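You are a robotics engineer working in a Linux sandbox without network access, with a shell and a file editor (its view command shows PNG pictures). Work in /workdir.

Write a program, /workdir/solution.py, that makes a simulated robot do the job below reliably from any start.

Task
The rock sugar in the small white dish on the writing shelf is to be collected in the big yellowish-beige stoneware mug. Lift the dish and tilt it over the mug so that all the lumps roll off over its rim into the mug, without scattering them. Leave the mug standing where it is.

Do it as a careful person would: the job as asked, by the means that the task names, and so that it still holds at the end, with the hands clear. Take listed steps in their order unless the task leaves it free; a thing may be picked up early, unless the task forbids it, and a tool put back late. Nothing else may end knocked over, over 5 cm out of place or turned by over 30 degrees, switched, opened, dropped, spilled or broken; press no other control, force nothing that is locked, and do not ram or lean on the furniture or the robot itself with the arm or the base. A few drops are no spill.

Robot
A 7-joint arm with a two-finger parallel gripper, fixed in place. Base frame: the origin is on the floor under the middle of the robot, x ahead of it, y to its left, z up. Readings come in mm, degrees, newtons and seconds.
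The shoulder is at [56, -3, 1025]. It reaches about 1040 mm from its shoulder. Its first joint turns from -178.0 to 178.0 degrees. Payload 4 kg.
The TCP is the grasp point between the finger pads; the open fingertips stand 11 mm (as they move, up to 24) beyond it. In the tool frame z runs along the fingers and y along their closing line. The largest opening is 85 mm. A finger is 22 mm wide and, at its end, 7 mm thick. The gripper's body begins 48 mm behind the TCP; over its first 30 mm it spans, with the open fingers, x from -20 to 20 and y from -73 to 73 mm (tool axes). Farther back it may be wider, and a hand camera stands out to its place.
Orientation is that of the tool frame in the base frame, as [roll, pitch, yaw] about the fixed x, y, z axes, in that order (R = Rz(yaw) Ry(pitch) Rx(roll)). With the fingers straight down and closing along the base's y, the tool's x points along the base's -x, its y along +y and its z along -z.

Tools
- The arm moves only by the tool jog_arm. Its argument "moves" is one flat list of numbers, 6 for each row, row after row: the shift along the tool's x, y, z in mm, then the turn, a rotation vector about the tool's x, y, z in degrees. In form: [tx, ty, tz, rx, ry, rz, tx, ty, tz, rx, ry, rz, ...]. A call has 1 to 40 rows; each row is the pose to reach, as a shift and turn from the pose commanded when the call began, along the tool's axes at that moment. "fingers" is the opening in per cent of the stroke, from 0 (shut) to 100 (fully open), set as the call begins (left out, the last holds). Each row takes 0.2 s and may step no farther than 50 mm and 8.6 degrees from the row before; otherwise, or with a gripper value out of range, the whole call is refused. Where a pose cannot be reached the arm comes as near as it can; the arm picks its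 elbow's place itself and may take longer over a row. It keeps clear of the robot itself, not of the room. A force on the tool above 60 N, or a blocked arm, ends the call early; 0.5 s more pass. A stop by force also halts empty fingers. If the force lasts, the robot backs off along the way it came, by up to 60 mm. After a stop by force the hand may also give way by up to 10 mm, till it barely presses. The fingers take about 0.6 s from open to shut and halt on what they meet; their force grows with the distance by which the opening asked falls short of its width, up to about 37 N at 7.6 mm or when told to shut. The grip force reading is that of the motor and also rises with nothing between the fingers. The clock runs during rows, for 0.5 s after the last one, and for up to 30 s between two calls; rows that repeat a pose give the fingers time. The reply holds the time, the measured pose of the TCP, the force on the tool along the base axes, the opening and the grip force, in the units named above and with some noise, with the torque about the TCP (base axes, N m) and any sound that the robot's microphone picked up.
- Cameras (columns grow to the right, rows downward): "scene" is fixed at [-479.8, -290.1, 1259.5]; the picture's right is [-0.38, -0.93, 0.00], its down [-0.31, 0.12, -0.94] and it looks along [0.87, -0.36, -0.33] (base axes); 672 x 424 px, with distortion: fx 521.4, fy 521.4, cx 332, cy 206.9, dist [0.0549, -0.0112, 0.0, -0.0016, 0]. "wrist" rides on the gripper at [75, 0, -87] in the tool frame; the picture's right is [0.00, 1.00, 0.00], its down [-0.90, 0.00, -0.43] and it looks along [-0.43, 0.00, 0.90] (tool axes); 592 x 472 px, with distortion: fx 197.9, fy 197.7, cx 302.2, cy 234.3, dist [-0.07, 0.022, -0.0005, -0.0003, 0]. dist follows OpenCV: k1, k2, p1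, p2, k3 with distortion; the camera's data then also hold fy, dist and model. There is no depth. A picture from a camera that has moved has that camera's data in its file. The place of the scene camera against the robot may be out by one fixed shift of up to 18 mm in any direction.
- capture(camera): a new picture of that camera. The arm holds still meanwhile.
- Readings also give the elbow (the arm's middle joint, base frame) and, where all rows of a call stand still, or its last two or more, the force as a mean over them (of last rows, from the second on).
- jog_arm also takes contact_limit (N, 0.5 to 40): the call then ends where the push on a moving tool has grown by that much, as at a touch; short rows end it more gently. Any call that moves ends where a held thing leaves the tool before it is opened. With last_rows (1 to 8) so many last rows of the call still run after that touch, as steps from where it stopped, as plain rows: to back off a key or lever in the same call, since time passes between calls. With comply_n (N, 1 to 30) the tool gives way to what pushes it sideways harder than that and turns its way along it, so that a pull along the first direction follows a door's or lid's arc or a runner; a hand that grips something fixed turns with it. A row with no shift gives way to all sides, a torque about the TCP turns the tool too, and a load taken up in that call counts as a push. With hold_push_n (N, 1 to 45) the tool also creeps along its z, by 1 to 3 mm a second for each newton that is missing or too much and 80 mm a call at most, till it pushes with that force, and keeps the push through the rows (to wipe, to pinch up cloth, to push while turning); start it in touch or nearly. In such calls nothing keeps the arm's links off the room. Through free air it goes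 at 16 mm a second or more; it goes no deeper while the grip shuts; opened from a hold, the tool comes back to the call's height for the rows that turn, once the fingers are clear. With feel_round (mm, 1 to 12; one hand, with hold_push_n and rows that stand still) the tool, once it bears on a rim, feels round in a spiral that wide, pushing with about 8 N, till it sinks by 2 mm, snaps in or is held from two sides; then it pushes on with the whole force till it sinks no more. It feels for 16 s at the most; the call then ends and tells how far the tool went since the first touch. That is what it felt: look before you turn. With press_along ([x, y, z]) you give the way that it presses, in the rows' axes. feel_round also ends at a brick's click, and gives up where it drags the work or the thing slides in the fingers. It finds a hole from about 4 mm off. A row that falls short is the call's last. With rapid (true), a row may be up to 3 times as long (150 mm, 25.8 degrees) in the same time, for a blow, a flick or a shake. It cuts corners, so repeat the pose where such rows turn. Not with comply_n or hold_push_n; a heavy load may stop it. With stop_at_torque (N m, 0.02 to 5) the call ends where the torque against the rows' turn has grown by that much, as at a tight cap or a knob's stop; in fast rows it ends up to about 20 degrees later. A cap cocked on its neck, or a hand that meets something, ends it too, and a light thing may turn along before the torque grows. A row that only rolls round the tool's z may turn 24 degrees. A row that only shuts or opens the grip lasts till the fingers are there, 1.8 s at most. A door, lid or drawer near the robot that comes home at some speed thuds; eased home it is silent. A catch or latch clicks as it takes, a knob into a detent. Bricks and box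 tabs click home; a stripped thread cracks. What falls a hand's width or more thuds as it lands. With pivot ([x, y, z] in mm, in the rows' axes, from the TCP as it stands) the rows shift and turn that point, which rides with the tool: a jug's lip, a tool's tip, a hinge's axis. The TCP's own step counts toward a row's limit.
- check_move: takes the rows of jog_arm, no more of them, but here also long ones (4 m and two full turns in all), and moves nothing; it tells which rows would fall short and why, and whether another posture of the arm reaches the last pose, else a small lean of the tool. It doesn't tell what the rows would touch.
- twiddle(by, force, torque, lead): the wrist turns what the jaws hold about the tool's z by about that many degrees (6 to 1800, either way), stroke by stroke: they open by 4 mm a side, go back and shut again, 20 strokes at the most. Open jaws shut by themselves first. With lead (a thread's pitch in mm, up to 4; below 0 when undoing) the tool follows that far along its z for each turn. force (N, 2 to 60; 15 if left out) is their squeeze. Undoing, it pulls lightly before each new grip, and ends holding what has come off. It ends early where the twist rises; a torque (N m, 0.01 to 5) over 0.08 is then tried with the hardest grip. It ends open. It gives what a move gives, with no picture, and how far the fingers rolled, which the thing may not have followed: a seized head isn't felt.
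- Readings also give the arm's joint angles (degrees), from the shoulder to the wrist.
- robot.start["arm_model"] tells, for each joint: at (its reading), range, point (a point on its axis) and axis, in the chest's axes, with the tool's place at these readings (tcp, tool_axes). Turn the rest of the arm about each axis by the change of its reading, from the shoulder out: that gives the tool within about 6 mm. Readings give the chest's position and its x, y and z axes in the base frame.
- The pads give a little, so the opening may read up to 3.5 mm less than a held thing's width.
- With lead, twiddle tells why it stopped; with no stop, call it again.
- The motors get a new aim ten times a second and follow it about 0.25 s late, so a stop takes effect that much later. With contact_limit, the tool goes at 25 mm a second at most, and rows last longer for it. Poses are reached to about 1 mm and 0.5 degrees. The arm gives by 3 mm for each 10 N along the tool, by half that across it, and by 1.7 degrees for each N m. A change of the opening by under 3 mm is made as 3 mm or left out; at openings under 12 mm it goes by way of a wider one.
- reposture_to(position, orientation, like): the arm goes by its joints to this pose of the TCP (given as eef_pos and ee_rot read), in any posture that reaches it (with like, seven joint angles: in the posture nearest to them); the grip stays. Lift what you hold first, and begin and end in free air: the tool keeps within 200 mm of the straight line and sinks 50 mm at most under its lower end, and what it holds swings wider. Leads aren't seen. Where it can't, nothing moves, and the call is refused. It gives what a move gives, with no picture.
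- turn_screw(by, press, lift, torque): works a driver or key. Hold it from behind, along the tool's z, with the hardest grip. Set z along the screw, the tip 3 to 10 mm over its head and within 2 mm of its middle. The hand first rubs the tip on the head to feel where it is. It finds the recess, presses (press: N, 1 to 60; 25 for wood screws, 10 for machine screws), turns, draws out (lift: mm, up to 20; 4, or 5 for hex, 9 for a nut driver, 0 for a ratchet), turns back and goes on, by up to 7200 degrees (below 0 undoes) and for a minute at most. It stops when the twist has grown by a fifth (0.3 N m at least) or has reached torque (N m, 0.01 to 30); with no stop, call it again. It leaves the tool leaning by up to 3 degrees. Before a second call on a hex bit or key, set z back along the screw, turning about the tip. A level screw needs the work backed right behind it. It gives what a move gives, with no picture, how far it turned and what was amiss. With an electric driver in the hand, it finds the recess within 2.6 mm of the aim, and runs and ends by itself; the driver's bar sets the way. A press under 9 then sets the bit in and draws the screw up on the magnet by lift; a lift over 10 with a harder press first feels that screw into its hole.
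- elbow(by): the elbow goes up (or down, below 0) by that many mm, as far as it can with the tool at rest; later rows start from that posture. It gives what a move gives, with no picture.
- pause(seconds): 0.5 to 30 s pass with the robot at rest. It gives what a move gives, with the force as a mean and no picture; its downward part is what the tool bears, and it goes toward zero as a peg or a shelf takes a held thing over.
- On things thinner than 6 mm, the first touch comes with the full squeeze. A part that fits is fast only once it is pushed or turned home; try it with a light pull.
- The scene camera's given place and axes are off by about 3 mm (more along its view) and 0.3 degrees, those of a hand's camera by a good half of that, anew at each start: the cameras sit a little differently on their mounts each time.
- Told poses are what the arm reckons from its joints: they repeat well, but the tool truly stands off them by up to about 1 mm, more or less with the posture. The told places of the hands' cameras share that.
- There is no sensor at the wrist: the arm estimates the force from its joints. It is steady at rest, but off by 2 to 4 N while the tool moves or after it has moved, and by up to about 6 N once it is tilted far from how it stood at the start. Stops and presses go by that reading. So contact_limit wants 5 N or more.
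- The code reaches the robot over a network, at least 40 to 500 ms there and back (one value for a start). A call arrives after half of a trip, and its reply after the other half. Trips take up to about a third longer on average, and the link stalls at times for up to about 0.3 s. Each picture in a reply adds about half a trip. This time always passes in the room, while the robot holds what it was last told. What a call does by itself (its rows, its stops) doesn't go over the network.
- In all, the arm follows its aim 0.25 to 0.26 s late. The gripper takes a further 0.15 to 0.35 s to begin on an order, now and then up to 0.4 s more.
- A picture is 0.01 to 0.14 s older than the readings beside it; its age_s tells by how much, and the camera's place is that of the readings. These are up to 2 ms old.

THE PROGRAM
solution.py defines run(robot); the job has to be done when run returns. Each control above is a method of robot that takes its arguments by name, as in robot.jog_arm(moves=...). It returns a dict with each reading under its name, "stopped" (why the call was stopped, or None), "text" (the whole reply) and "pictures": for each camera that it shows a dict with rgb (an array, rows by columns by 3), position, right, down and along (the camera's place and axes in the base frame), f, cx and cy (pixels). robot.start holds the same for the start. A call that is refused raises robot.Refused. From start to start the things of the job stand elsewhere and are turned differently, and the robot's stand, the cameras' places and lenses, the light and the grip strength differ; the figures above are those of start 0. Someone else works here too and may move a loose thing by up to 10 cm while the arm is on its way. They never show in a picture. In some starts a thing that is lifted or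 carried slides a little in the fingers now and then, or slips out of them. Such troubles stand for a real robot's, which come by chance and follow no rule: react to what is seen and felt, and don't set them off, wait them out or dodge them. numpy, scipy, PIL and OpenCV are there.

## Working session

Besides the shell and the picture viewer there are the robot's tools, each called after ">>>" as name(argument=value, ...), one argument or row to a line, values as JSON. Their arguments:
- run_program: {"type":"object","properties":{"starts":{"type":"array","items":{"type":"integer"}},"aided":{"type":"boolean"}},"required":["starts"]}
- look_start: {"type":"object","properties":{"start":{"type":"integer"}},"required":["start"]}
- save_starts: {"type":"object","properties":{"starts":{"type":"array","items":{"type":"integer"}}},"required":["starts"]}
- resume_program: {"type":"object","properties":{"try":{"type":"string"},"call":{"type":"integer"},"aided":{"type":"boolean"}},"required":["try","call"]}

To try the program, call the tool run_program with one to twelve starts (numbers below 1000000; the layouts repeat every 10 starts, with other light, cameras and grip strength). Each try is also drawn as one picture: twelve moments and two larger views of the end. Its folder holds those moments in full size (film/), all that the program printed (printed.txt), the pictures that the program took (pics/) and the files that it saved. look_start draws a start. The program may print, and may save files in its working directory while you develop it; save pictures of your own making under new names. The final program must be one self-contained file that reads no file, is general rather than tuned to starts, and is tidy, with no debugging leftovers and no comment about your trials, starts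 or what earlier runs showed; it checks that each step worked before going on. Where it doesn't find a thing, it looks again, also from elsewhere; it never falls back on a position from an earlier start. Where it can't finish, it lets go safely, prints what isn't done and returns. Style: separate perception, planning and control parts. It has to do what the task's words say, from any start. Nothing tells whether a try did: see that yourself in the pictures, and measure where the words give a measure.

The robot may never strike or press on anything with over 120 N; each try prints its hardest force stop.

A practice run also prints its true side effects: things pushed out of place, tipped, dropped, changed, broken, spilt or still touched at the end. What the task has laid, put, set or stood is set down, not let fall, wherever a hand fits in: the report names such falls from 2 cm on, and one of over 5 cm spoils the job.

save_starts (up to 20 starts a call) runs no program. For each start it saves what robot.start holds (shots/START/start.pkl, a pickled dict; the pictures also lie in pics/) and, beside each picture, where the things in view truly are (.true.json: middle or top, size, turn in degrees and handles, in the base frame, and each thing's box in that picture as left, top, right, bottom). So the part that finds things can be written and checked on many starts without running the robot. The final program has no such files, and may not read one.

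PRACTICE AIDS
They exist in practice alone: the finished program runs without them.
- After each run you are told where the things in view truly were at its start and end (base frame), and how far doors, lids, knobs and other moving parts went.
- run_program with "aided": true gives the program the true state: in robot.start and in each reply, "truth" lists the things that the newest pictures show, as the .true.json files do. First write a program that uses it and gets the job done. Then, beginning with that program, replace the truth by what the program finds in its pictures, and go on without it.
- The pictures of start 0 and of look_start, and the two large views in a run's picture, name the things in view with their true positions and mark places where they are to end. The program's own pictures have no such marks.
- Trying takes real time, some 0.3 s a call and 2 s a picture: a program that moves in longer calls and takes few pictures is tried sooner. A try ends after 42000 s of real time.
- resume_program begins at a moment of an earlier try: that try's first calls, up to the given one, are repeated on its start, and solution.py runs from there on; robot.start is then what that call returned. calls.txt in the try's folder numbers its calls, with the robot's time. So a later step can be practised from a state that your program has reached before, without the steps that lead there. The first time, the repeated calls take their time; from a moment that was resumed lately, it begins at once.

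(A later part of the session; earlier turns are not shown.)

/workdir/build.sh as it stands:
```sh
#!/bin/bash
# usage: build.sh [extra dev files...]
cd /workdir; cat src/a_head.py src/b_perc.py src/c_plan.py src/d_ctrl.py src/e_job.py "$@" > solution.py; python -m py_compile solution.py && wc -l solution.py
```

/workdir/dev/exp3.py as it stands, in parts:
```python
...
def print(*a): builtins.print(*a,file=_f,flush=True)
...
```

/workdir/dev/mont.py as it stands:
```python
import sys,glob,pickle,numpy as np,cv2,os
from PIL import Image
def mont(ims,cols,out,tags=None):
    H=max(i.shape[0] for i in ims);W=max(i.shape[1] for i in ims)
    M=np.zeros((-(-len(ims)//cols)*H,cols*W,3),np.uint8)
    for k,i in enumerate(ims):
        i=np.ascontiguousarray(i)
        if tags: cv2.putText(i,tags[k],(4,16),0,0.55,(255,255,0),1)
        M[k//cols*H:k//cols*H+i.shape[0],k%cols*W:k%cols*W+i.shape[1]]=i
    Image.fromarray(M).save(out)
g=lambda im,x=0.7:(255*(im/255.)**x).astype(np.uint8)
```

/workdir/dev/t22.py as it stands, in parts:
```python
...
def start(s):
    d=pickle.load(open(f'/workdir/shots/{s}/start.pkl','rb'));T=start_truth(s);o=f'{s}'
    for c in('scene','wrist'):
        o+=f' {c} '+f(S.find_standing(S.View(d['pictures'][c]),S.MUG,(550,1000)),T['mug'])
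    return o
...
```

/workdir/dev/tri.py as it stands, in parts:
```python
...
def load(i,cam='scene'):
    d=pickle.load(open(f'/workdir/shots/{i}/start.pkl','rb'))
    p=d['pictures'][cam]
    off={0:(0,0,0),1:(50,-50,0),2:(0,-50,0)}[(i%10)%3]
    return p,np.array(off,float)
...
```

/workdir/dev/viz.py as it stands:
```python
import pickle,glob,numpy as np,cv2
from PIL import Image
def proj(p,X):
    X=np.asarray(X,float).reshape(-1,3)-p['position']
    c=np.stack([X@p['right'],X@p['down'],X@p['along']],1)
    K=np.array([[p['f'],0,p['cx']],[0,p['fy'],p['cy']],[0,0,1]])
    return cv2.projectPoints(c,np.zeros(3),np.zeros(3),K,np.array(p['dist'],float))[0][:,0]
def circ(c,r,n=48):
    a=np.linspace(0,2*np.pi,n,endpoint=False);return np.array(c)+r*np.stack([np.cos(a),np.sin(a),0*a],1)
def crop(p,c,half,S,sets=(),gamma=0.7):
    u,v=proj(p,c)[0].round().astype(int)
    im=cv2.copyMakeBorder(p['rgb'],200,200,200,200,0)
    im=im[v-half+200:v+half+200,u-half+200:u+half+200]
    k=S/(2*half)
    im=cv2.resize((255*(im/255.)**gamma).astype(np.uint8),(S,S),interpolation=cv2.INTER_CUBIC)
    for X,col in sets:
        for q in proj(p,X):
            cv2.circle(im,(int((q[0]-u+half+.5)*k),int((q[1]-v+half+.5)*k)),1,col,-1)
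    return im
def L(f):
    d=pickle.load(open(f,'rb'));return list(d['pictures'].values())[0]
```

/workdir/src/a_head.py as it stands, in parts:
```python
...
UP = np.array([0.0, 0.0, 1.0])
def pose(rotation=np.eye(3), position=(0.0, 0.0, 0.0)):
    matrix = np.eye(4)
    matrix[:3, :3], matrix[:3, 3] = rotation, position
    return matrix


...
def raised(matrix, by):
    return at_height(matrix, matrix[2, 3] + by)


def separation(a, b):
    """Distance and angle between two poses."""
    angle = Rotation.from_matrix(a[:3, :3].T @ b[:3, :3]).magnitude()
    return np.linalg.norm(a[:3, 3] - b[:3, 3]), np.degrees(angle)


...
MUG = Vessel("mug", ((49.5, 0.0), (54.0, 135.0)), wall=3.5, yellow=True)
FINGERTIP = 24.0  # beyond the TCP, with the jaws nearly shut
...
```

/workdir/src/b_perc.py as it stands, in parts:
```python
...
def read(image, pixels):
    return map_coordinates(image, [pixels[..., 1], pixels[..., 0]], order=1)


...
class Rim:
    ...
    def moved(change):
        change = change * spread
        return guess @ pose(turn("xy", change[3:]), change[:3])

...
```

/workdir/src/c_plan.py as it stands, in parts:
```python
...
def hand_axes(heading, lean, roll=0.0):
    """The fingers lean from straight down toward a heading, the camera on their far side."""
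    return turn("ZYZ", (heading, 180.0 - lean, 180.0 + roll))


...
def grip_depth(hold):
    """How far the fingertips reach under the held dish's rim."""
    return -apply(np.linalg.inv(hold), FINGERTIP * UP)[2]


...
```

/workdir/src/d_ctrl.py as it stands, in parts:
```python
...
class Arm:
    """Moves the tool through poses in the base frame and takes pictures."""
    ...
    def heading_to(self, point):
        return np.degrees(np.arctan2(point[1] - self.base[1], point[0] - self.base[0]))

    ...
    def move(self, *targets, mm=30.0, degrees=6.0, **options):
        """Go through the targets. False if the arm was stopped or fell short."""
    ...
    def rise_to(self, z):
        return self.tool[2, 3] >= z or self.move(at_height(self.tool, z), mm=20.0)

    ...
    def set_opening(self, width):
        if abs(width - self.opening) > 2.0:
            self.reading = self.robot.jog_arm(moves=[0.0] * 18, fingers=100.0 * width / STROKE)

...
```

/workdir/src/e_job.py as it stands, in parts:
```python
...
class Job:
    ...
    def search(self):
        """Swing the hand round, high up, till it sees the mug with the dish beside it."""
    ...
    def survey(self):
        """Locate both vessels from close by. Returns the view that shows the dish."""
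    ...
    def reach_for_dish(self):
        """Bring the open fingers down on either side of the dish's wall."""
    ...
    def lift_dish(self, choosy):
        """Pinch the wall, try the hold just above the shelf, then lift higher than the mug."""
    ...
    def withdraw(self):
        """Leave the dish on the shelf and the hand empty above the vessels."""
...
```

```bash
cd /workdir; cat src/c_plan.py src/d_ctrl.py src/e_job.py
```

```text
# ------------------------------------------------------------------ planning

PINCH_DEPTH = 28.5    # of the fingertips under the dish's rim
PINCH_OPENING = 27.0  # of the jaws on their way over the wall
GAP = 12.0            # between the mug and what passes over it
BRINK = 60.0          # tilt at which the sugar still stays in the dish
LIP_ANGLE = 135.0     # round the rim, from the fingers to where the sugar leaves
LIP_SET_BACK = 13.0   # of the lip from the mug's middle, as the lumps fly forward

OPEN_HAND = hand_points(PINCH_OPENING)
SHUT_HAND = hand_points(DISH.wall)


def hand_axes(heading, lean, roll=0.0):
    """The fingers lean from straight down toward a heading, the camera on their far side."""
    return turn("ZYZ", (heading, 180.0 - lean, 180.0 + roll))


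def hand_angles(axes):
    """Heading, lean and roll, as `hand_axes` takes them."""
    heading, pitch, roll = Rotation.from_matrix(axes).as_euler("ZYZ", degrees=True)
    return heading, 180.0 - pitch, roll % 360.0 - 180.0


def look_pose(target, heading, back, z, lean=25.0):
    """A pose from which the hand camera has the target ahead of the fingers."""
    return at_height(pose(hand_axes(heading, lean), target - back * direction(heading)), z)


def clearance(points, mug):
    """Least distance of the points from the mug."""
    beside = level_distance(points, mug) - MUG.profile[-1][0]
    return np.min(np.hypot(np.maximum(beside, 0.0), np.maximum(points[:, 2] - mug[2], 0.0)))


@dataclass(frozen=True)
class Pinch:
    """A grip on the dish's wall, to the right (side 1) or left (-1) of its middle."""
    heading: float
    lean: float
    side: int

    def pose_at(self, dish):
        axes = hand_axes(self.heading, self.lean)
        wall = self.side * (DISH.radius - DISH.wall) * axes[:, 1]
        tips = dish + wall + 2.0 * direction(self.heading) - PINCH_DEPTH * UP
        return pose(axes, tips - FINGERTIP * axes[:, 2])

    @property
    def hold(self):
        """The dish in the tool frame. It gives a little as the pads square its flared wall."""
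        settled = pose(turn("xz", (-2.8 * self.side, self.heading)),
                       -2.5 * (UP + direction(self.heading)))
        return np.linalg.inv(self.pose_at(np.zeros(3))) @ settled


def grip_depth(hold):
    """How far the fingertips reach under the held dish's rim."""
    return -apply(np.linalg.inv(hold), FINGERTIP * UP)[2]


def plan_pinch(view, dish, mug, heading):
    """The pinch that keeps the hand best clear of the mug and of other things, or None."""
    clutter = clutter_map(view, dish, mug)
    costs = {}
    for swing, lean, side in itertools.product(range(-90, 91, 15), (20.0, 30.0), (1, -1)):
        pinch = Pinch(heading + swing, lean, side)
        points = apply(pinch.pose_at(dish), OPEN_HAND)
        room = clearance(points, mug)
        if room > 5.0:
            crowding = read(clutter, view.project(points[points[:, 2] < dish[2] + 40.0])).mean()
            costs[pinch] = (abs(swing) / 90 + (lean - 20.0) / 30 + 8 * crowding
                            + max(15.0 - room, 0.0) / 10)
    return min(costs, key=costs.get, default=None)


def lifted_clear(tool, hold, mug):
    """The tool pose raised till the held dish passes well over the mug."""
    lowest = apply(tool @ hold, DISH.outline)[:, 2].min()
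    return raised(tool, max(mug[2] + 2 * GAP - lowest, 0.0))


def over_mug(axes, hold, mug):
    """The tool pose with these axes that has the dish's lip over the mug, just clear of it."""
    dish = pose(axes) @ hold
    tilt = tilt_of(dish)
    forward = direction(np.degrees(np.arctan2(dish[1, 2], dish[0, 2])))
    behind = (DISH.radius * np.cos(np.radians(tilt)) + LIP_SET_BACK) * min(tilt / BRINK, 1.0)
    tool = pose(axes, mug - behind * forward - dish[:3, 3])
    points = apply(tool, np.vstack([SHUT_HAND, apply(hold, DISH.outline)]))
    may_sink = np.clip(1.5 * (level_distance(points, mug) - MUG.radius - GAP), 0.0, MUG.height)
    return raised(tool, np.max(mug[2] + GAP - may_sink - points[:, 2]))


def plan_tipping(pinch, hold, mug, heading, tilts):
    """Tool poses that tilt the dish over the mug, the hand always pointing along a heading.

    Up to the brink the hand also rolls, till the lip faces the robot. From there on
    the dish only turns about its lip.
    """
    hinge = np.cross(UP, direction(pinch.side * (LIP_ANGLE - 90.0)))

    def lean_and_roll(tilt):
        dish = Rotation.from_rotvec(hinge * tilt, degrees=True).as_matrix()
        return np.array(hand_angles(dish @ hold[:3, :3].T)[1:])

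    level, brink = np.array([pinch.lean, 0.0]), lean_and_roll(BRINK)
    angles = [lean_and_roll(tilt) if tilt > BRINK else level + (brink - level) * tilt / BRINK
              for tilt in tilts]
    return [over_mug(hand_axes(heading, *pair), hold, mug) for pair in angles]


def plan_set_down(home, hold, mug):
    """The tool pose that stands the dish in its place, or as near to it as the mug allows."""
    away = (home[:3, 3] - mug) * (1, 1, 0) / level_distance(home[:3, 3], mug)
    points = np.vstack([OPEN_HAND, apply(hold, DISH.outline)])
    choices = itertools.product(range(0, 150, 5), (0, 10, -10, 20, -20))
    for shift, swing in sorted(choices, key=lambda choice: choice[0] + abs(choice[1]) / 2):
        dish = pose(turn("z", swing) @ home[:3, :3], home[:3, 3] + shift * away)
        tool = dish @ np.linalg.inv(hold)
        if clearance(apply(tool, points), mug) > 4.0:
            break
    return tool


def steps_along(start, targets, mm, degrees):
    """Poses through the targets, no more than `mm` and `degrees` apart."""
    steps = []
    for target in targets:
        distance, angle = separation(start, target)
        count = max(1, int(np.ceil(max(distance / mm, angle / degrees))))
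        rotation = Rotation.from_matrix(start[:3, :3].T @ target[:3, :3]).as_rotvec()
        for share in np.arange(1, count + 1) / count:
            steps.append(pose(start[:3, :3] @ Rotation.from_rotvec(share * rotation).as_matrix(),
                              (1 - share) * start[:3, 3] + share * target[:3, 3]))
        start = target
    return steps


# ------------------------------------------------------------------- control

MAX_ROWS = 40
STROKE = 85.0
TOUCH = 7.0  # N
EMPTY_WIDTH = 2.5  # up to which the shut jaws hold nothing


class Arm:
    """Moves the tool through poses in the base frame and takes pictures."""

    def __init__(self, robot):
        self.robot = robot
        self.reading = robot.start
        self.mount = np.linalg.inv(camera_pose(robot.start["pictures"]["wrist"])) @ self.tool
        first_joint = np.asarray(robot.start["arm_model"]["point"][0], float)
        self.base = (robot.start["chest position"] + first_joint) * (1, 1, 0)

    @property
    def tool(self):
        return pose(turn("xyz", self.reading["ee_rot"]), self.reading["eef_pos"])

    @property
    def opening(self):
        return self.reading["grip_width"]

    @property
    def has_wall(self):
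        return self.opening > EMPTY_WIDTH

    def heading_to(self, point):
        return np.degrees(np.arctan2(point[1] - self.base[1], point[0] - self.base[0]))

    def is_at(self, target):
        distance, angle = separation(self.tool, target)
        return distance < 8.0 and angle < 3.0

    def rows(self, poses):
        changes = np.linalg.inv(self.tool) @ np.array(poses)
        turns = Rotation.from_matrix(changes[:, :3, :3]).as_rotvec(degrees=True)
        return np.hstack([changes[:, :3, 3], turns]).ravel().tolist()

    def move(self, *targets, mm=30.0, degrees=6.0, **options):
        """Go through the targets. False if the arm was stopped or fell short."""
        steps = steps_along(self.tool, targets, mm, degrees)
        for first in range(0, len(steps), MAX_ROWS):
            part = steps[first:first + MAX_ROWS]
            self.reading = self.robot.jog_arm(moves=self.rows(part), **options)
            if self.reading["stopped"] or not self.is_at(part[-1]):
                self.pause(0.5)
                return False
        return True

    def rise_to(self, z):
        return self.tool[2, 3] >= z or self.move(at_height(self.tool, z), mm=20.0)

    def can_follow(self, poses):
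        return "every row is in reach" in self.robot.check_move(moves=self.rows(poses))["text"]

    def reposture(self, target):
        angles = Rotation.from_matrix(target[:3, :3]).as_euler("xyz", degrees=True)
        self.reading = self.robot.reposture_to(position=target[:3, 3].tolist(),
                                               orientation=angles.tolist())

    def lift_elbow(self):
        self.reading = self.robot.elbow(by=150)

    def set_opening(self, width):
        if abs(width - self.opening) > 2.0:
            self.reading = self.robot.jog_arm(moves=[0.0] * 18, fingers=100.0 * width / STROKE)

    def pause(self, seconds):
        self.reading = self.robot.pause(seconds=seconds)

    def look(self):
        picture = self.robot.capture(camera="wrist")["pictures"]["wrist"]
        return View(picture, camera_pose(picture) @ self.mount, self.opening)


# ------------------------------------------------------------------- the job

ATTEMPTS = 6
MUG_HEIGHTS = (550.0, 1000.0)  # between which its rim is first sought
MOVED = 10.0                   # shift from which a thing counts as moved
LAST_TILTS = (122.0, 128.0, 134.0)
BARE = 0.015                   # share of grain that a vessel may show without sugar


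class Setback(Exception):
    """A step did not work."""


def require(condition, trouble):
    if not condition:
        raise Setback(trouble)


class Job:
    def __init__(self, robot):
        self.robot = robot
        self.arm = Arm(robot)
        self.mug = None   # the middles of the rims, as last seen
        self.dish = None
        self.pinch = None
        self.hold = None  # the dish in the tool frame, while it is held
        self.home = None  # the dish in the base frame, before it was lifted
        self.poured = False

    @property
    def safe_height(self):
        """Of the TCP, for the fingers to pass over the mug."""
        return self.mug[2] + FINGERTIP + 2 * GAP

    # Finding and watching the vessels

    def find_on_shelf(self, view, vessel):
        level = self.mug[2] - MUG.height + vessel.height
        return find_standing(view, vessel, (level - 25.0, level + 25.0))

    def first_heading(self):
        """Toward the mug if one of the first pictures shows it, else toward the hand."""
        for picture in self.robot.start["pictures"].values():
            mug = find_standing(View(picture), MUG, MUG_HEIGHTS)
            if mug is not None:
                return self.arm.heading_to(mug)
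        return self.arm.heading_to(self.arm.tool[:3, 3])

    def search(self):
        """Swing the hand round, high up, till it sees the mug with the dish beside it."""
        arm, start = self.arm, np.asarray(self.robot.start["eef_pos"])
        reach = max(level_distance(start, arm.base), 400.0)
        first = self.first_heading()
        arm.set_opening(STROKE)
        for swing in (0, 25, -25, 50, -50):
            now = arm.heading_to(arm.tool[:3, 3])
            sweep = (first + swing - now + 180.0) % 360.0 - 180.0
            arc = now + np.linspace(0.0, sweep, 2 + int(abs(sweep) / 20))[1:]
            arm.move(*(look_pose(arm.base, heading, -reach, start[2]) for heading in arc))
            view = arm.look()
            mug = find_standing(view, MUG, MUG_HEIGHTS)
            if mug is not None:
                self.mug = mug
                self.dish = self.find_on_shelf(view, DISH)
                if self.dish is not None:
                    break
        require(self.mug is not None, "the mug was not found")

    def survey(self):
        """Locate both vessels from close by. Returns the view that shows the dish."""
        middle = self.mug if self.dish is None else (self.mug + self.dish) / 2
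        heading = self.arm.heading_to(middle)
        self.arm.set_opening(STROKE)
        mug = dish = dish_view = None
        for swing, back, height in ((0, 130, 145), (0, 190, 200), (35, 130, 145),
                                    (-35, 130, 145), (0, 60, 170)):
            self.arm.move(look_pose(middle, heading + swing, back, self.mug[2] + height))
            view = self.arm.look()
            if mug is None:
                mug = self.find_on_shelf(view, MUG)
            if dish is None:
                dish, dish_view = self.find_on_shelf(view, DISH), view
            if mug is not None and dish is not None:
                self.mug, self.dish = mug, dish
                return dish_view
        self.dish = None
        raise Setback(f"the {'mug' if mug is None else 'dish'} was not found upright")

    def watch_dish(self, view):
        """Take the standing dish's place anew; it must not have moved far."""
        dish = find_again(view, DISH, self.dish)
        require(dish is not None and level_distance(dish, self.dish) < MOVED,
                "the dish is not where it was")
        self.dish = dish

    def watch_mug(self, view):
        """False if the mug has left its place. Where the view shows it, that is noted."""
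        if self.hold is not None:
            view.hide(apply(view.tool @ self.hold, DISH.outline))
        mug = find_again(view, MUG, self.mug)
        if mug is None:
            mug = self.find_on_shelf(view, MUG)
        if mug is None:
            return has_colour_of(view, MUG, self.mug, if_unseen=True)
        stayed = level_distance(mug, self.mug) < MOVED
        self.mug = np.append(mug[:2], self.mug[2])
        return stayed

    def watch_hold(self):
        """Look how the dish sits in the fingers now. Returns the view."""
        require(self.arm.has_wall, "the dish slipped out of the fingers")
        view = self.arm.look()
        hold = find_held(view, self.pinch.hold)
        if hold is not None:
            self.hold = hold
        return view

    def seek_mug_with_dish(self):
        """Draw the held dish back till the mug is in plain view."""
        for back, height in ((110.0, 90.0), (190.0, 150.0), (150.0, 200.0)):
            self.carry(look_pose(self.mug, self.arm.heading_to(self.mug), back,
                                 self.mug[2] + height, self.pinch.lean), mm=20.0, degrees=4.0)
            if self.watch_mug(self.watch_hold()):
                return
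        raise Setback("the mug is not where it was")

    # Taking the dish

    def reach_for_dish(self):
        """Bring the open fingers down on either side of the dish's wall."""
        arm, view = self.arm, self.survey()
        self.pinch = plan_pinch(view, self.dish, self.mug, arm.heading_to(self.dish))
        require(self.pinch is not None, "the mug leaves the hand no room at the dish")
        require(arm.move(at_height(self.pinch.pose_at(self.dish), self.safe_height)),
                "the dish is out of reach")
        arm.lift_elbow()
        arm.set_opening(PINCH_OPENING)
        view = arm.look()
        require(self.watch_mug(view), "the mug is not where it was")
        self.watch_dish(view)
        require(arm.move(raised(self.pinch.pose_at(self.dish), PINCH_DEPTH + 15.0),
                         mm=10.0, contact_limit=TOUCH), "something is in the way above the dish")
        self.watch_dish(arm.look())
        target = self.pinch.pose_at(self.dish)
        require(arm.move(raised(target, PINCH_DEPTH + 10.0), target, target,
                         mm=4.0, contact_limit=TOUCH), "the fingers met something at the dish")

    def carry(self, *targets, **speed):
        arrived = self.arm.move(*targets, **speed)
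        require(self.arm.has_wall, "the dish slipped out of the fingers")
        require(arrived, "the arm did not get through with the dish")

    def lift_dish(self, choosy):
        """Pinch the wall, try the hold just above the shelf, then lift higher than the mug."""
        def look_at_hold():
            view = self.watch_hold()
            slide, swing = grip_depth(first) - grip_depth(self.hold), separation(first, self.hold)[1]
            require(not choosy or (slide < 6.5 and swing < 12.0), "the dish slid in the fingers")
            return view

        arm = self.arm
        arm.set_opening(0.0)
        require(arm.has_wall and arm.opening < 3 * DISH.wall, "the fingers missed the dish's wall")
        self.hold = self.pinch.hold
        self.watch_hold()
        self.home, first = arm.tool @ self.hold, self.hold
        self.carry(raised(arm.tool, 10.0), mm=3.0)
        look_at_hold()
        self.carry(lifted_clear(arm.tool, self.hold, self.mug), mm=20.0)
        if not self.watch_mug(look_at_hold()):
            self.seek_mug_with_dish()

    # Pouring

    def tipping(self, heading, first, last, rows):
        tilts = np.linspace(first, last, rows)
        return plan_tipping(self.pinch, self.hold, self.mug, heading, tilts)

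    def go_over_mug(self, last_tilt):
        """Hold the dish level over the mug. Returns a heading at which the arm can tip it."""
        for swing in (0, 15, -15, 30, -30):
            heading = self.arm.heading_to(self.mug) + swing
            path = self.tipping(heading, 0.0, last_tilt, MAX_ROWS)
            self.carry(lifted_clear(path[0], self.hold, self.mug), mm=20.0, degrees=4.0)
            self.arm.lift_elbow()
            if self.arm.can_follow(path):
                return heading
        raise Setback("the arm can't tilt the dish over the mug")

    def level_dish(self):
        """Turn a tilted dish back over the mug, by the arm's joints if no path does it."""
        arm, tilt = self.arm, tilt_of(self.arm.tool @ self.hold)
        if tilt < BRINK / 2:
            return
        path = self.tipping(hand_angles(arm.tool[:3, :3])[0], tilt, 0.0, int(tilt / 7))
        if not arm.move(*path, degrees=8.4) and arm.has_wall:
            arm.move(raised(arm.tool, 100.0))
            arm.reposture(raised(path[-1], 100.0))

    def pour(self):
        """Tilt the dish over the mug, farther each time, till it is seen to be empty."""
        for last_tilt in LAST_TILTS:
            heading = self.go_over_mug(last_tilt)
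            self.carry(*self.tipping(heading, 0.0, BRINK, 25), degrees=7.0)
            if not self.watch_mug(self.watch_hold()):
                self.level_dish()
                self.seek_mug_with_dish()
                continue
            self.carry(*self.tipping(heading, BRINK, last_tilt, 32), mm=10.0)
            self.arm.pause(1.0)
            self.level_dish()
            view = self.watch_hold()
            self.poured = sugar_share(view, view.tool @ self.hold, 0.82 * DISH.radius) < BARE
            if self.poured:
                return
        raise Setback("some sugar is still in the dish")

    # Finishing

    def put_back(self):
        """Stand the held dish where it came from, upright however it has slid."""
        def standing():
            return plan_set_down(self.home, self.hold, self.mug)

        arm = self.arm
        self.level_dish()
        if arm.tool[2, 3] > self.mug[2]:
            self.carry(lifted_clear(arm.tool, self.hold, self.mug),
                       lifted_clear(standing(), self.hold, self.mug), mm=20.0, degrees=4.0)
            self.watch_mug(self.watch_hold())
            self.carry(lifted_clear(standing(), self.hold, self.mug), mm=20.0, degrees=4.0)
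        for _ in range(3):
            if arm.move(raised(standing(), 12.0), mm=10.0, contact_limit=TOUCH):
                self.watch_hold()
                arm.move(raised(standing(), 6.0), raised(standing(), -4.0),
                         mm=1.5, contact_limit=TOUCH)
            if arm.tool[2, 3] < standing()[2, 3] + 7.0:
                break
        self.dish = (arm.tool @ self.hold)[:3, 3]

    def withdraw(self):
        """Leave the dish on the shelf and the hand empty above the vessels."""
        if self.hold is not None and self.arm.has_wall:
            try:
                self.put_back()
            except Setback:
                if self.arm.has_wall:
                    raise
        self.hold = None
        if self.arm.opening < PINCH_OPENING:
            self.arm.set_opening(PINCH_OPENING)
        if self.mug is not None:
            self.arm.rise_to(self.safe_height)

    def inspect(self):
        """Look into the mug, then check that both vessels stand in their places."""
        mug, dish = self.mug, self.home[:3, 3]
        self.arm.move(look_pose(mug, self.arm.heading_to(mug), 100.0, mug[2] + 110.0))
        floor = pose(position=mug - (MUG.height - 15.0) * UP)
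        sugar = sugar_share(self.arm.look(), floor, 0.7 * MUG.radius)
        self.survey()
        require(sugar > BARE, "no sugar can be made out in the mug")
        require(level_distance(self.mug, mug) < 3 * MOVED, "the mug has moved")
        require(level_distance(self.dish, dish) < 5 * MOVED, "the dish is out of its place")

    def do(self):
        for attempt in range(ATTEMPTS):
            try:
                if self.dish is None:
                    self.search()
                self.reach_for_dish()
                self.lift_dish(choosy=attempt < ATTEMPTS / 2)
                self.pour()
            except (Setback, self.robot.Refused) as trouble:
                print(f"Attempt {attempt + 1}: {trouble}.")
            self.withdraw()
            if self.poured:
                self.inspect()
                return
        raise Setback("no attempt worked")


def run(robot):
    job = Job(robot)
    try:
        job.do()
    except (Setback, robot.Refused) as trouble:
        state = "the dish is emptied, but" if job.poured else "the sugar is not all in the mug:"
        print(f"Not done: {state} {trouble}.")
    else:
        print("Done: the sugar is in the mug and the dish is back in its place.")
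```

```bash
cd /workdir; cat dev/var.py; echo ------; cat dev/spy.py; echo -----; cat dev/summ.py; echo ----; cat dev/fin.py; ls runs | tail -20
```

```text
# ---- stress hooks: the program's belief is shifted as if the thing had been moved
import os as _os
def _case(robot):
    import zlib
    return None
def _once(name,fn,before=False):
    orig=getattr(Job,name);state={'done':False}
    def g(self,*a,**k):
        if before and not state['done']:state['done']=True;fn(self)
        o=orig(self,*a,**k)
        if not before and not state['done']:state['done']=True;fn(self)
        return o
    setattr(Job,name,g)
def _shift(what,d):
    def f(self):setattr(self,what,getattr(self,what)+np.array(d,float));print('shifted',what,d)
    return f
def _empty(self):
    self.arm.set_opening(0.0);print('empty width',self.arm.opening);self.arm.set_opening(85)
_CASES={
 'a':lambda:(_once('search',_empty),_once('survey',_shift('dish',(-30,25,0)))),
 'b':lambda:_once('survey',_shift('mug',(-60,-50,0))),
 'c':lambda:_once('lift_dish',_shift('mug',(-70,40,0)),before=True),
 'd':lambda:_once('lift_dish',_shift('mug',(-60,50,0))),
 'e':lambda:_once('lift_dish',_shift('mug',(15,-15,0))),
 'f':lambda:_once('lift_dish',_shift('mug',(50,-70,0))),
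}
_run0=run
CASEMAP=dict(a=15.9,b=110.9,c=283.6,d=-108.7,e=16.8,f=-114.8)
def run(robot):
    c=min(CASEMAP,key=lambda c:abs(CASEMAP[c]-robot.start['eef_pos'][0]))
    print('case',c);_CASES[c]()
    _run0(robot)
------


# ---- development wrapper
import pickle as _pk, time as _time
_log=open('log.txt','w')
def _L(*a): print(*a,file=_log,flush=True)
np.set_printoptions(precision=1,suppress=True,linewidth=200)
class Spy:
    def __init__(s,r): s.r=r;s.start=r.start;s.Refused=r.Refused;s.n=0
    def __getattr__(s,name):
        def f(**kw):
            import inspect
            where='/'.join(x.function for x in inspect.stack()[1:6][::-1] if x.function not in('do','run','_run','f','g','move','<module>'))
            o=getattr(s.r,name)(**kw)
            k={a:(len(b)//6 if a=='moves' else b) for a,b in kw.items()}
            if name=='capture':
                s.n+=1;_pk.dump(dict(o),open(f'{s.n:02d}_{where.split("/")[-2]}_wrist.pkl','wb'));_L('pic',s.n,where)
            elif name=='check_move': _L('check',where,{a:b for a,b in o.items() if a!='truth'})
            else:
                s.last=o
                _L(f"{o['time']:6.1f}",where,k,np.array(o['eef_pos']),'w',o['grip_width'],'F',np.array(o['ft_force']),np.round(o['joint angles']).astype(int),o['stopped'] or '',*[l for l in o['text'].split('\n') if not l.startswith(('time','eef_','ee_','ft_','moment','grip_w','finger_f','joint an','elbow:','chest','joints allow'))])
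            for t in o.get('truth',[]):
                if name=='capture' and t['name']=='sugar dish' and 'watch_hold' in where:
                    Tt=pose(turn('xyz',s.last['ee_rot']),s.last['eef_pos']);_L('      intool',apply(np.linalg.inv(Tt),np.array(t['centre'])),t['tilt'])
                if name=='capture' and t['name'] in('sugar dish','stoneware mug'):_L('      truth',t['name'],t['centre'],t['yaw'],t['tilt'])
            return o
        return f
def _wrap(name,show):
    fn=globals()[name]
    def g(*a,**k):
        o=fn(*a,**k);_L('   ',name,show(a,o));return o
    globals()[name]=g
def _rel(a,o):
    if o is None:return None
    D=np.linalg.inv(a[1])@o;return D[:3,3],Rotation.from_matrix(D[:3,:3]).as_rotvec(degrees=True)
_wrap('find_standing',lambda a,o:(a[1].name,o));_wrap('find_again',lambda a,o:(a[1].name,o))
_wrap('find_held',_rel);_wrap('sugar_share',lambda a,o:round(float(o),4));_wrap('plan_pinch',lambda a,o:(o,round(a[3])))
_fit=fit_rim
def find_again(view, vessel, centre, _f=find_again):
    r=_fit(view, vessel, pose(position=centre), np.array([5.0, 5.0, 2.0, 0.01, 0.01]));_L('       support %.2f vis %.2f'%(r.support,r.visible),'colour',has_colour_of(view,vessel,centre))
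    return _f(view,vessel,centre)
_run=run
def run(robot):
    _run(Spy(robot))
-----
import sys,glob,re
for r in sorted(glob.glob('/workdir/runs/'+sys.argv[1])):
    L=open(r+'/log.txt').read().split('\n')
    held=[re.sub(r'array|[()\[\] ]','',l.split('find_held')[1]).split(',') for l in L if 'find_held' in l]
    held=' '.join('None' if h[0]=='None' else f'{float(h[2]):.0f}/{float(h[4]):.0f}' for h in held)
    w=[re.search(r' w ([\d.]+)',l).group(1) for l in L if ' w ' in l and float(re.search(r' w ([\d.]+)',l).group(1))<15]
    sup=[l.split()[1]+'/'+l.split()[3]+l.split()[5][0] for l in L if 'support' in l]
    sh=[l.split()[1] for l in L if 'sugar_share' in l]
    P=[re.findall(r'-?\d+\.?\d*',l.replace('float64',''))for l in L if 'plan_pinch' in l]
    P=[f'{float(p[0])-float(p[3]):.0f},{p[1]},{p[2]}' for p in P if len(p)>3]
    dz=[re.findall(r'-?\d+\.?\d*',l)[-1] for l in L if "find_again ('dish', array" in l]
    J=[re.findall(r'\[([-\d ]+)\]',l)[-1] for l in L if 'pour/pause' in l]
    print(r.split('/')[-1],'pinch',P,'dz',dz,'held',held,'w',w[:1],min(w,default=''),'sh',sh,'sup',' '.join(sup),'J',J,'None:',sum('None)' in l for l in L))
    it=[l.split('intool')[1].strip() for l in L if 'intool' in l]
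    if it:print('      true',it[0],'|',it[3],'|',it[-1],'ws',' '.join(w))
    for l in L:
        if 'put_back' in l and 'force on the tool changed' in l and "'moves': 15" not in l:continue
        if (l.startswith('check') and 'every row' not in l) or (re.match(r' *\d+\.\d ',l) and 'lift_elbow' not in l and not re.search(r'\] *(mean force: \[.*\])? *$',l)):print('     ',l[:330])
----
from mont import *
from viz import *
ims=[];tags=[]
for r in sorted(glob.glob('/workdir/runs/'+sys.argv[1])):
    f=sorted(glob.glob(r+'/*_inspect_wrist.pkl'))
    if not f:continue
    p=L(f[-1]);ims.append(cv2.resize(g(p['rgb'][20:290,150:420]),None,fx=1.4,fy=1.4,interpolation=cv2.INTER_CUBIC));tags.append(r.split('/')[-1])
mont(ims,5,'/workdir/dev/v/a.png',tags)
010_start36
011_start110
011_start23
011_start31
011_start34
012_start119
012_start29
012_start32
012_start34
012_start35
013_start110
013_start32
013_start33
013_start34
014_start100
014_start101
014_start102
014_start103
014_start104
014_start105
```

```bash
cd /workdir; for s in 0 1 2; do cat shots/$s/pics/000_scene.true.json | head -c 2500; echo; done
```

```text
{"time_s": 0.0, "things": [{"name": "sugar dish", "centre": [200.0, -620.0, 745.0], "size": [90.0, 88.0, 50.0], "yaw": -90.0, "tilt": 0, "foot_top_z": [720.0, 770.0], "box": [336, 313, 390, 364]}, {"name": "stoneware mug", "centre": [74.0, -704.0, 787.0], "size": [141.0, 108.0, 135.0], "yaw": -165.0, "tilt": 0, "foot_top_z": [720.0, 855.0], "handles": [[13.0, -721.0, 797.0]], "box": [404, 288, 491, 404]}]}
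{"time_s": 0.0, "things": [{"name": "sugar dish", "centre": [250.0, -670.0, 745.0], "size": [90.0, 88.0, 50.0], "yaw": -90.0, "tilt": 0, "foot_top_z": [720.0, 770.0], "box": [130, 335, 192, 390]}, {"name": "stoneware mug", "centre": [124.0, -754.0, 787.0], "size": [141.0, 108.0, 135.0], "yaw": -165.0, "tilt": 0, "foot_top_z": [720.0, 855.0], "handles": [[63.0, -771.0, 797.0]], "box": [177, 257, 248, 352]}, {"name": "crumpled wrapper", "centre": [-368.0, -641.0, 1151.0], "size": [298.0, 50.0, 35.0], "yaw": 180.0, "tilt": 0, "foot_top_z": [1134.0, 1169.0], "box": [404, 80, 502, 101]}]}
{"time_s": 0.0, "things": [{"name": "sugar dish", "centre": [200.0, -670.0, 745.0], "size": [90.0, 88.0, 50.0], "yaw": -90.0, "tilt": 0, "foot_top_z": [720.0, 770.0], "box": [208, 334, 267, 391]}, {"name": "stoneware mug", "centre": [74.0, -754.0, 787.0], "size": [141.0, 108.0, 135.0], "yaw": -165.0, "tilt": 0, "foot_top_z": [720.0, 855.0], "handles": [[13.0, -771.0, 797.0]], "box": [209, 252, 271, 341]}]}
```

View /workdir/start0/pics/000_scene.png

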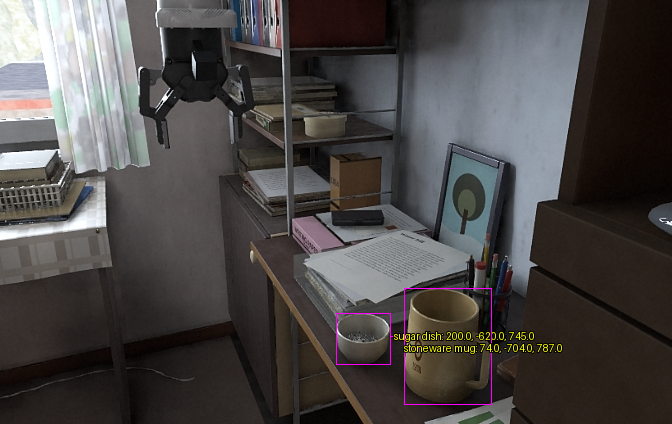

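View /workdir/start0/pics/000_wrist.png

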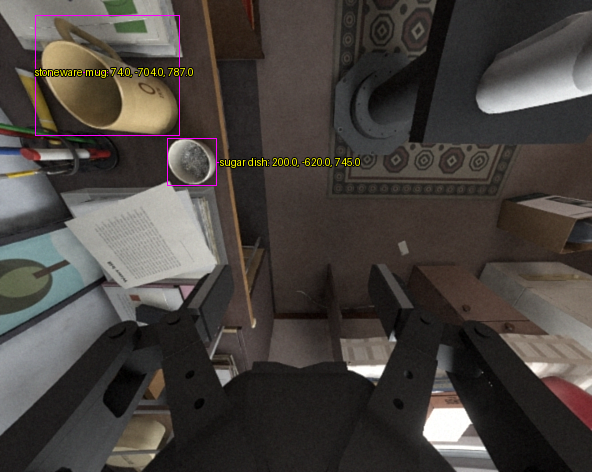

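```bash
cd /workdir
python - <<'E'
import re
p='src/d_ctrl.py';s=open(p).read()
s=s.replace("EMPTY_WIDTH = 2.5  #","EMPTY_WIDTH = 1.5  #");open(p,'w').write(s)
p='src/e_job.py';s=open(p).read()
s=s.replace("""            slide, swing = grip_depth(first) - grip_depth(self.hold), separation(first, self.hold)[1]
""","""            slide = grip_depth(first) - grip_depth(self.hold)
            swing = separation(first, self.hold)[1]
""");open(p,'w').write(s)
E
cat > dev/moved.py <<'E'

# ---- practice hook: the arm first really moves the dish or the mug, then the job is run
_run0=run
def _move_dish(robot,d):
    job=Job(robot);job.search();job.reach_for_dish();job.lift_dish(False)
    job.home=pose(position=(*d,0))@job.home
    job.withdraw();return job
def _move_mug(robot,d):
    job=Job(robot);job.search();job.survey();arm=job.arm
    h=arm.heading_to(job.mug);axes=hand_axes(h,0.0)
    tips=job.mug+(MUG.radius-1.0)*axes[:,1]*(1 if axes[0,1]>0 else -1)-33*UP
    T=pose(axes,tips-FINGERTIP*axes[:,2])
    arm.move(raised(T,60));arm.set_opening(30);arm.move(T,mm=8,contact_limit=7);arm.set_opening(0)
    S=pose(position=(*d,0))@T
    arm.move(raised(T,1.5),raised(S,1.5),S,mm=4);arm.set_opening(30);arm.move(raised(S,80),mm=10)
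    return job
CASES=[(_move_dish,(-42,8)),(_move_dish,(5,-75)),(_move_dish,(-15,-35)),(_move_mug,(-50,50)),(_move_mug,(0,70)),(_move_mug,(-10,-50)),(_move_mug,(40,10)),(_move_dish,(20,-45))]
def run(robot):
    x=robot.start['eef_pos'][0]
    c=min(range(len(XS)),key=lambda i:abs(XS[i]-x))
    f,d=CASES[c];print('case',c,f.__name__,d)
    job=f(robot,d)
    job.arm.rise_to(robot.start['eef_pos'][2])
    robot.start=dict(robot.start,**{k:job.arm.reading[k] for k in('eef_pos','ee_rot','grip_width')},pictures={'wrist':robot.capture(camera='wrist')['pictures']['wrist']})
    global search_start
    _run0(robot)
E
python - <<'E'
import pickle
for s in range(100,116):
    d=pickle.load(open(f'/workdir/shots/{s}/start.pkl','rb'));print(s,d['eef_pos'])
E
```

```text
100 [15.9, -375.9, 1104.9]
101 [110.9, -359.0, 1105.4]
102 [283.6, -247.2, 1181.7]
103 [-108.7, -360.0, 1174.4]
104 [16.8, -376.5, 1104.6]
105 [-114.8, -358.0, 1105.1]
106 [-18.8, -375.7, 1158.9]
107 [343.0, -290.5, 1129.4]
108 [-8.1, -375.8, 1105.3]
109 [277.9, -253.7, 1191.3]
110 [-39.6, -373.4, 1168.2]
111 [-143.1, -347.9, 1163.7]
112 [168.4, -336.4, 1183.3]
113 [-85.3, -366.4, 1105.0]
114 [232.1, -295.9, 1134.8]
115 [250.2, -372.5, 1104.8]
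```

```bash
cd /workdir
python - <<'E'
p='dev/moved.py';s=open(p).read()
i=s.index("    robot.start=dict")
s=s[:i]+"""    last=job.arm.reading;init=Arm.__init__
    def again(self,r):init(self,r);self.reading=last
    Arm.__init__=again
    _run0(robot)
XS=[15.9,110.9,283.6,-108.7,-114.8,343.0,168.4,250.2]
"""
open(p,'w').write(s)
E
./build.sh dev/moved.py dev/spy.py
```

```text
972 solution.py
```

>>> run_program(
  starts=[100,101,102,103,105,107,112,115],
  aided=true,
)

```text
start 100: the program ran to its end; ended at 134 s after 66 calls; force stops 0; side effects: none; picture: runs/015_start100/film.png
truly, at the start (base frame, mm): sugar dish middle [200.0, -620.0, 745.0], turned -90.0 degrees; stoneware mug middle [74.0, -704.0, 787.0], turned -165.0 degrees
truly, at the end (base frame, mm): sugar dish middle [159.0, -608.0, 745.0], turned -81.0 degrees; stoneware mug middle [74.0, -704.0, 787.0], turned -165.0 degrees; pencil middle [148.0, -834.0, 809.0], turned -29.0 degrees; marker pen middle [177.0, -833.0, 791.0], turned 17.0 degrees; pen middle [200.0, -836.0, 795.0], turned -152.0 degrees; envelope middle [-79.0, -755.0, 742.0], turned 7.0 degrees; envelope middle [-80.0, -753.0, 741.0], turned 1.0 degrees; pen middle [151.0, -865.0, 795.0], turned 29.0 degrees; booklet middle [-77.0, -754.0, 737.0], turned 1.0 degrees; booklet middle [-71.0, -750.0, 729.0], turned -3.0 degrees; pencil middle [203.0, -865.0, 809.0], turned 150.0 degrees; envelope middle [-79.0, -754.0, 732.0], turned 7.0 degrees; booklet middle [-70.0, -755.0, 722.0], turned 0.0 degrees; booklet middle [369.0, -757.0, 786.0], turned -173.0 degrees; pen pot middle [175.0, -850.0, 769.0], turned -90.0 degrees; booklet middle [370.0, -759.0, 782.0], turned -173.0 degrees
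case 0 _move_dish (-42, 8)
Done: the sugar is in the mug and the dish is back in its place.

start 101: the program ran to its end; ended at 140 s after 59 calls; force stops 0; side effects: sugar dish is still touched; picture: runs/015_start101/film.png
truly, at the start (base frame, mm): sugar dish middle [250.0, -670.0, 745.0], turned -90.0 degrees; stoneware mug middle [124.0, -754.0, 787.0], turned -165.0 degrees
truly, at the end (base frame, mm): sugar dish middle [259.0, -741.0, 914.0], turned -96.0 degrees; stoneware mug middle [124.0, -754.0, 787.0], turned -165.0 degrees; pencil middle [198.0, -884.0, 809.0], turned -29.0 degrees; pen middle [250.0, -886.0, 795.0], turned -152.0 degrees; marker pen middle [227.0, -883.0, 791.0], turned 17.0 degrees; pencil middle [253.0, -915.0, 809.0], turned 150.0 degrees; pen middle [201.0, -915.0, 795.0], turned 29.0 degrees; letter middle [439.0, -759.0, 788.0], its own corners [[414.0, -580.0, 773.0], [261.0, -722.0, 784.0], [464.0, -939.0, 789.0], [616.0, -795.0, 776.0]], 100% lying open; pen middle [224.0, -928.0, 795.0], turned 91.0 degrees; pen pot middle [225.0, -900.0, 769.0], turned -90.0 degrees; booklet middle [427.0, -808.0, 786.0], turned -175.0 degrees; booklet middle [428.0, -810.0, 782.0], turned -176.0 degrees; booklet middle [439.0, -814.0, 774.0], turned -180.0 degrees; booklet middle [434.0, -810.0, 763.0], turned -179.0 degrees; magazine middle [436.0, -811.0, 754.0], turned 178.0 degrees; booklet middle [434.0, -811.0, 745.0], turned -180.0 degrees
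case 1 _move_dish (5, -75)
Not done: the dish is emptied, but the arm did not get through with the dish.

start 102: the program ran to its end; ended at 148 s after 67 calls; force stops 0; side effects: none; picture: runs/015_start102/film.png
truly, at the start (base frame, mm): sugar dish middle [200.0, -670.0, 745.0], turned -90.0 degrees; stoneware mug middle [74.0, -754.0, 787.0], turned -165.0 degrees
truly, at the end (base frame, mm): sugar dish middle [206.0, -693.0, 745.0], turned -124.0 degrees; stoneware mug middle [74.0, -754.0, 787.0], turned -165.0 degrees; pencil middle [148.0, -884.0, 809.0], turned -29.0 degrees; pen middle [200.0, -886.0, 795.0], turned -152.0 degrees; marker pen middle [177.0, -883.0, 791.0], turned 17.0 degrees; pen middle [151.0, -915.0, 795.0], turned 29.0 degrees; pencil middle [203.0, -915.0, 809.0], turned 150.0 degrees; booklet middle [369.0, -807.0, 786.0], turned -173.0 degrees; booklet middle [370.0, -809.0, 782.0], turned -173.0 degrees; pen pot middle [175.0, -900.0, 769.0], turned -90.0 degrees; pen middle [174.0, -928.0, 795.0], turned 91.0 degrees; envelope middle [-79.0, -805.0, 742.0], turned 7.0 degrees; envelope middle [-80.0, -803.0, 741.0], turned 1.0 degrees; booklet middle [-77.0, -804.0, 737.0], turned 1.0 degrees; booklet middle [-71.0, -800.0, 729.0], turned -3.0 degrees; letter middle [381.0, -822.0, 789.0], its own corners [[432.0, -647.0, 789.0], [234.0, -715.0, 789.0], [329.0, -996.0, 785.0], [527.0, -928.0, 784.0]], 100% lying open
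case 2 _move_dish (-15, -35)
Done: the sugar is in the mug and the dish is back in its place.

start 103: the program ran to its end; ended at 132 s after 55 calls; force stops 1, the hardest at 60 N; side effects: stoneware mug was pushed out of place; picture: runs/015_start103/film.png
truly, at the start (base frame, mm): sugar dish middle [200.0, -620.0, 745.0], turned -90.0 degrees; stoneware mug middle [74.0, -704.0, 787.0], turned -165.0 degrees; crumpled wrapper middle [-418.0, -591.0, 1151.0], turned -180.0 degrees
truly, at the end (base frame, mm): sugar dish middle [198.0, -622.0, 745.0], turned -91.0 degrees; stoneware mug middle [28.0, -656.0, 787.0], turned -165.0 degrees; pencil middle [148.0, -834.0, 809.0], turned -29.0 degrees; marker pen middle [178.0, -833.0, 791.0], turned 17.0 degrees; pen middle [200.0, -836.0, 795.0], turned -152.0 degrees; envelope middle [-90.0, -754.0, 742.0], turned 10.0 degrees; envelope middle [-91.0, -752.0, 741.0], turned 5.0 degrees; booklet middle [-89.0, -752.0, 737.0], turned 5.0 degrees; booklet middle [-83.0, -748.0, 729.0], turned 1.0 degrees; pen middle [151.0, -865.0, 795.0], turned 29.0 degrees; pencil middle [203.0, -865.0, 809.0], turned 150.0 degrees; envelope middle [-91.0, -753.0, 732.0], turned 11.0 degrees; booklet middle [-82.0, -753.0, 722.0], turned 4.0 degrees; booklet middle [370.0, -757.0, 786.0], turned -173.0 degrees; booklet middle [370.0, -759.0, 782.0], turned -173.0 degrees; pen pot middle [176.0, -850.0, 769.0], turned -90.0 degrees
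case 3 _move_mug (-50, 50)
Done: the sugar is in the mug and the dish is back in its place.

start 105: the program ran to its end; ended at 110 s after 57 calls; force stops 0; side effects: none; picture: runs/015_start105/film.png
truly, at the start (base frame, mm): sugar dish middle [200.0, -670.0, 745.0], turned -90.0 degrees; stoneware mug middle [74.0, -754.0, 787.0], turned -165.0 degrees; crumpled wrapper middle [-418.0, -641.0, 1151.0], turned 180.0 degrees
truly, at the end (base frame, mm): sugar dish middle [198.0, -671.0, 745.0], turned -91.0 degrees; stoneware mug middle [74.0, -754.0, 787.0], turned -165.0 degrees; pencil middle [148.0, -884.0, 809.0], turned -29.0 degrees; pen middle [200.0, -886.0, 795.0], turned -152.0 degrees; marker pen middle [177.0, -883.0, 791.0], turned 17.0 degrees; pen middle [151.0, -915.0, 795.0], turned 29.0 degrees; pencil middle [203.0, -915.0, 809.0], turned 150.0 degrees; booklet middle [369.0, -807.0, 786.0], turned -173.0 degrees; booklet middle [370.0, -809.0, 782.0], turned -173.0 degrees; pen pot middle [175.0, -900.0, 769.0], turned -90.0 degrees; envelope middle [-79.0, -805.0, 742.0], turned 7.0 degrees; envelope middle [-80.0, -803.0, 741.0], turned 1.0 degrees; pen middle [174.0, -928.0, 795.0], turned 91.0 degrees; booklet middle [-77.0, -804.0, 737.0], turned 1.0 degrees; booklet middle [-71.0, -800.0, 729.0], turned -3.0 degrees; letter middle [380.0, -820.0, 789.0], its own corners [[434.0, -646.0, 789.0], [234.0, -711.0, 789.0], [326.0, -994.0, 786.0], [525.0, -929.0, 785.0]], 100% lying open
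case 4 _move_mug (0, 70)
Done: the sugar is in the mug and the dish is back in its place.

start 107: the program ran to its end; ended at 118 s after 57 calls; force stops 0; side effects: none; picture: runs/015_start107/film.png
truly, at the start (base frame, mm): sugar dish middle [250.0, -670.0, 745.0], turned -90.0 degrees; stoneware mug middle [124.0, -754.0, 787.0], turned -165.0 degrees
truly, at the end (base frame, mm): sugar dish middle [247.0, -671.0, 745.0], turned -89.0 degrees; stoneware mug middle [124.0, -754.0, 787.0], turned -165.0 degrees; pencil middle [198.0, -884.0, 809.0], turned -29.0 degrees; pen middle [250.0, -886.0, 795.0], turned -152.0 degrees; marker pen middle [228.0, -883.0, 791.0], turned 17.0 degrees; pen middle [201.0, -915.0, 795.0], turned 29.0 degrees; pencil middle [253.0, -915.0, 809.0], turned 150.0 degrees; envelope middle [-29.0, -805.0, 742.0], turned 7.0 degrees; envelope middle [-30.0, -803.0, 741.0], turned 1.0 degrees; booklet middle [-26.0, -804.0, 737.0], turned 1.0 degrees; booklet middle [-21.0, -800.0, 729.0], turned -3.0 degrees; booklet middle [420.0, -807.0, 786.0], turned -173.0 degrees; envelope middle [-29.0, -804.0, 732.0], turned 7.0 degrees; pen pot middle [226.0, -900.0, 769.0], turned -90.0 degrees; booklet middle [420.0, -809.0, 782.0], turned -173.0 degrees; pen middle [224.0, -928.0, 795.0], turned 91.0 degrees
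case 5 _move_mug (-10, -50)
Done: the sugar is in the mug and the dish is back in its place.

start 112: the program ran to its end; ended at 123 s after 57 calls; force stops 0; side effects: none; picture: runs/015_start112/film.png
truly, at the start (base frame, mm): sugar dish middle [200.0, -670.0, 745.0], turned -90.0 degrees; stoneware mug middle [74.0, -754.0, 787.0], turned -165.0 degrees
truly, at the end (base frame, mm): sugar dish middle [198.0, -668.0, 745.0], turned -85.0 degrees; stoneware mug middle [74.0, -754.0, 787.0], turned -165.0 degrees; pencil middle [148.0, -884.0, 809.0], turned -29.0 degrees; pen middle [200.0, -886.0, 795.0], turned -152.0 degrees; marker pen middle [177.0, -883.0, 791.0], turned 17.0 degrees; pen middle [151.0, -915.0, 795.0], turned 29.0 degrees; pencil middle [203.0, -915.0, 809.0], turned 150.0 degrees; booklet middle [369.0, -807.0, 786.0], turned -173.0 degrees; booklet middle [370.0, -809.0, 782.0], turned -173.0 degrees; envelope middle [-79.0, -805.0, 742.0], turned 7.0 degrees; envelope middle [-80.0, -803.0, 741.0], turned 1.0 degrees; pen pot middle [175.0, -900.0, 769.0], turned -90.0 degrees; booklet middle [-77.0, -804.0, 737.0], turned 1.0 degrees; booklet middle [-71.0, -800.0, 729.0], turned -3.0 degrees; pen middle [174.0, -928.0, 795.0], turned 91.0 degrees; letter middle [380.0, -820.0, 789.0], its own corners [[434.0, -646.0, 789.0], [234.0, -711.0, 789.0], [326.0, -994.0, 786.0], [525.0, -929.0, 785.0]], 100% lying open
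case 6 _move_mug (40, 10)
Done: the sugar is in the mug and the dish is back in its place.

start 115: the program ran to its end; ended at 152 s after 71 calls; force stops 0; side effects: none; picture: runs/015_start115/film.png
truly, at the start (base frame, mm): sugar dish middle [200.0, -670.0, 745.0], turned -90.0 degrees; stoneware mug middle [74.0, -754.0, 787.0], turned -165.0 degrees
truly, at the end (base frame, mm): sugar dish middle [213.0, -710.0, 745.0], turned -95.0 degrees; stoneware mug middle [74.0, -754.0, 787.0], turned -165.0 degrees; pencil middle [148.0, -884.0, 809.0], turned -29.0 degrees; pen middle [200.0, -886.0, 795.0], turned -152.0 degrees; marker pen middle [177.0, -883.0, 791.0], turned 17.0 degrees; pencil middle [203.0, -915.0, 809.0], turned 150.0 degrees; pen middle [151.0, -915.0, 795.0], turned 29.0 degrees; booklet middle [378.0, -808.0, 786.0], turned -176.0 degrees; pen pot middle [175.0, -900.0, 769.0], turned -90.0 degrees; pen middle [174.0, -928.0, 795.0], turned 91.0 degrees; booklet middle [379.0, -810.0, 782.0], turned -176.0 degrees; envelope middle [-79.0, -805.0, 742.0], turned 7.0 degrees; envelope middle [-80.0, -803.0, 741.0], turned 1.0 degrees; booklet middle [-77.0, -804.0, 737.0], turned 1.0 degrees; booklet middle [-71.0, -800.0, 729.0], turned -3.0 degrees; envelope middle [-79.0, -804.0, 732.0], turned 7.0 degrees
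case 7 _move_dish (20, -45)
Done: the sugar is in the mug and the dish is back in its place.
```

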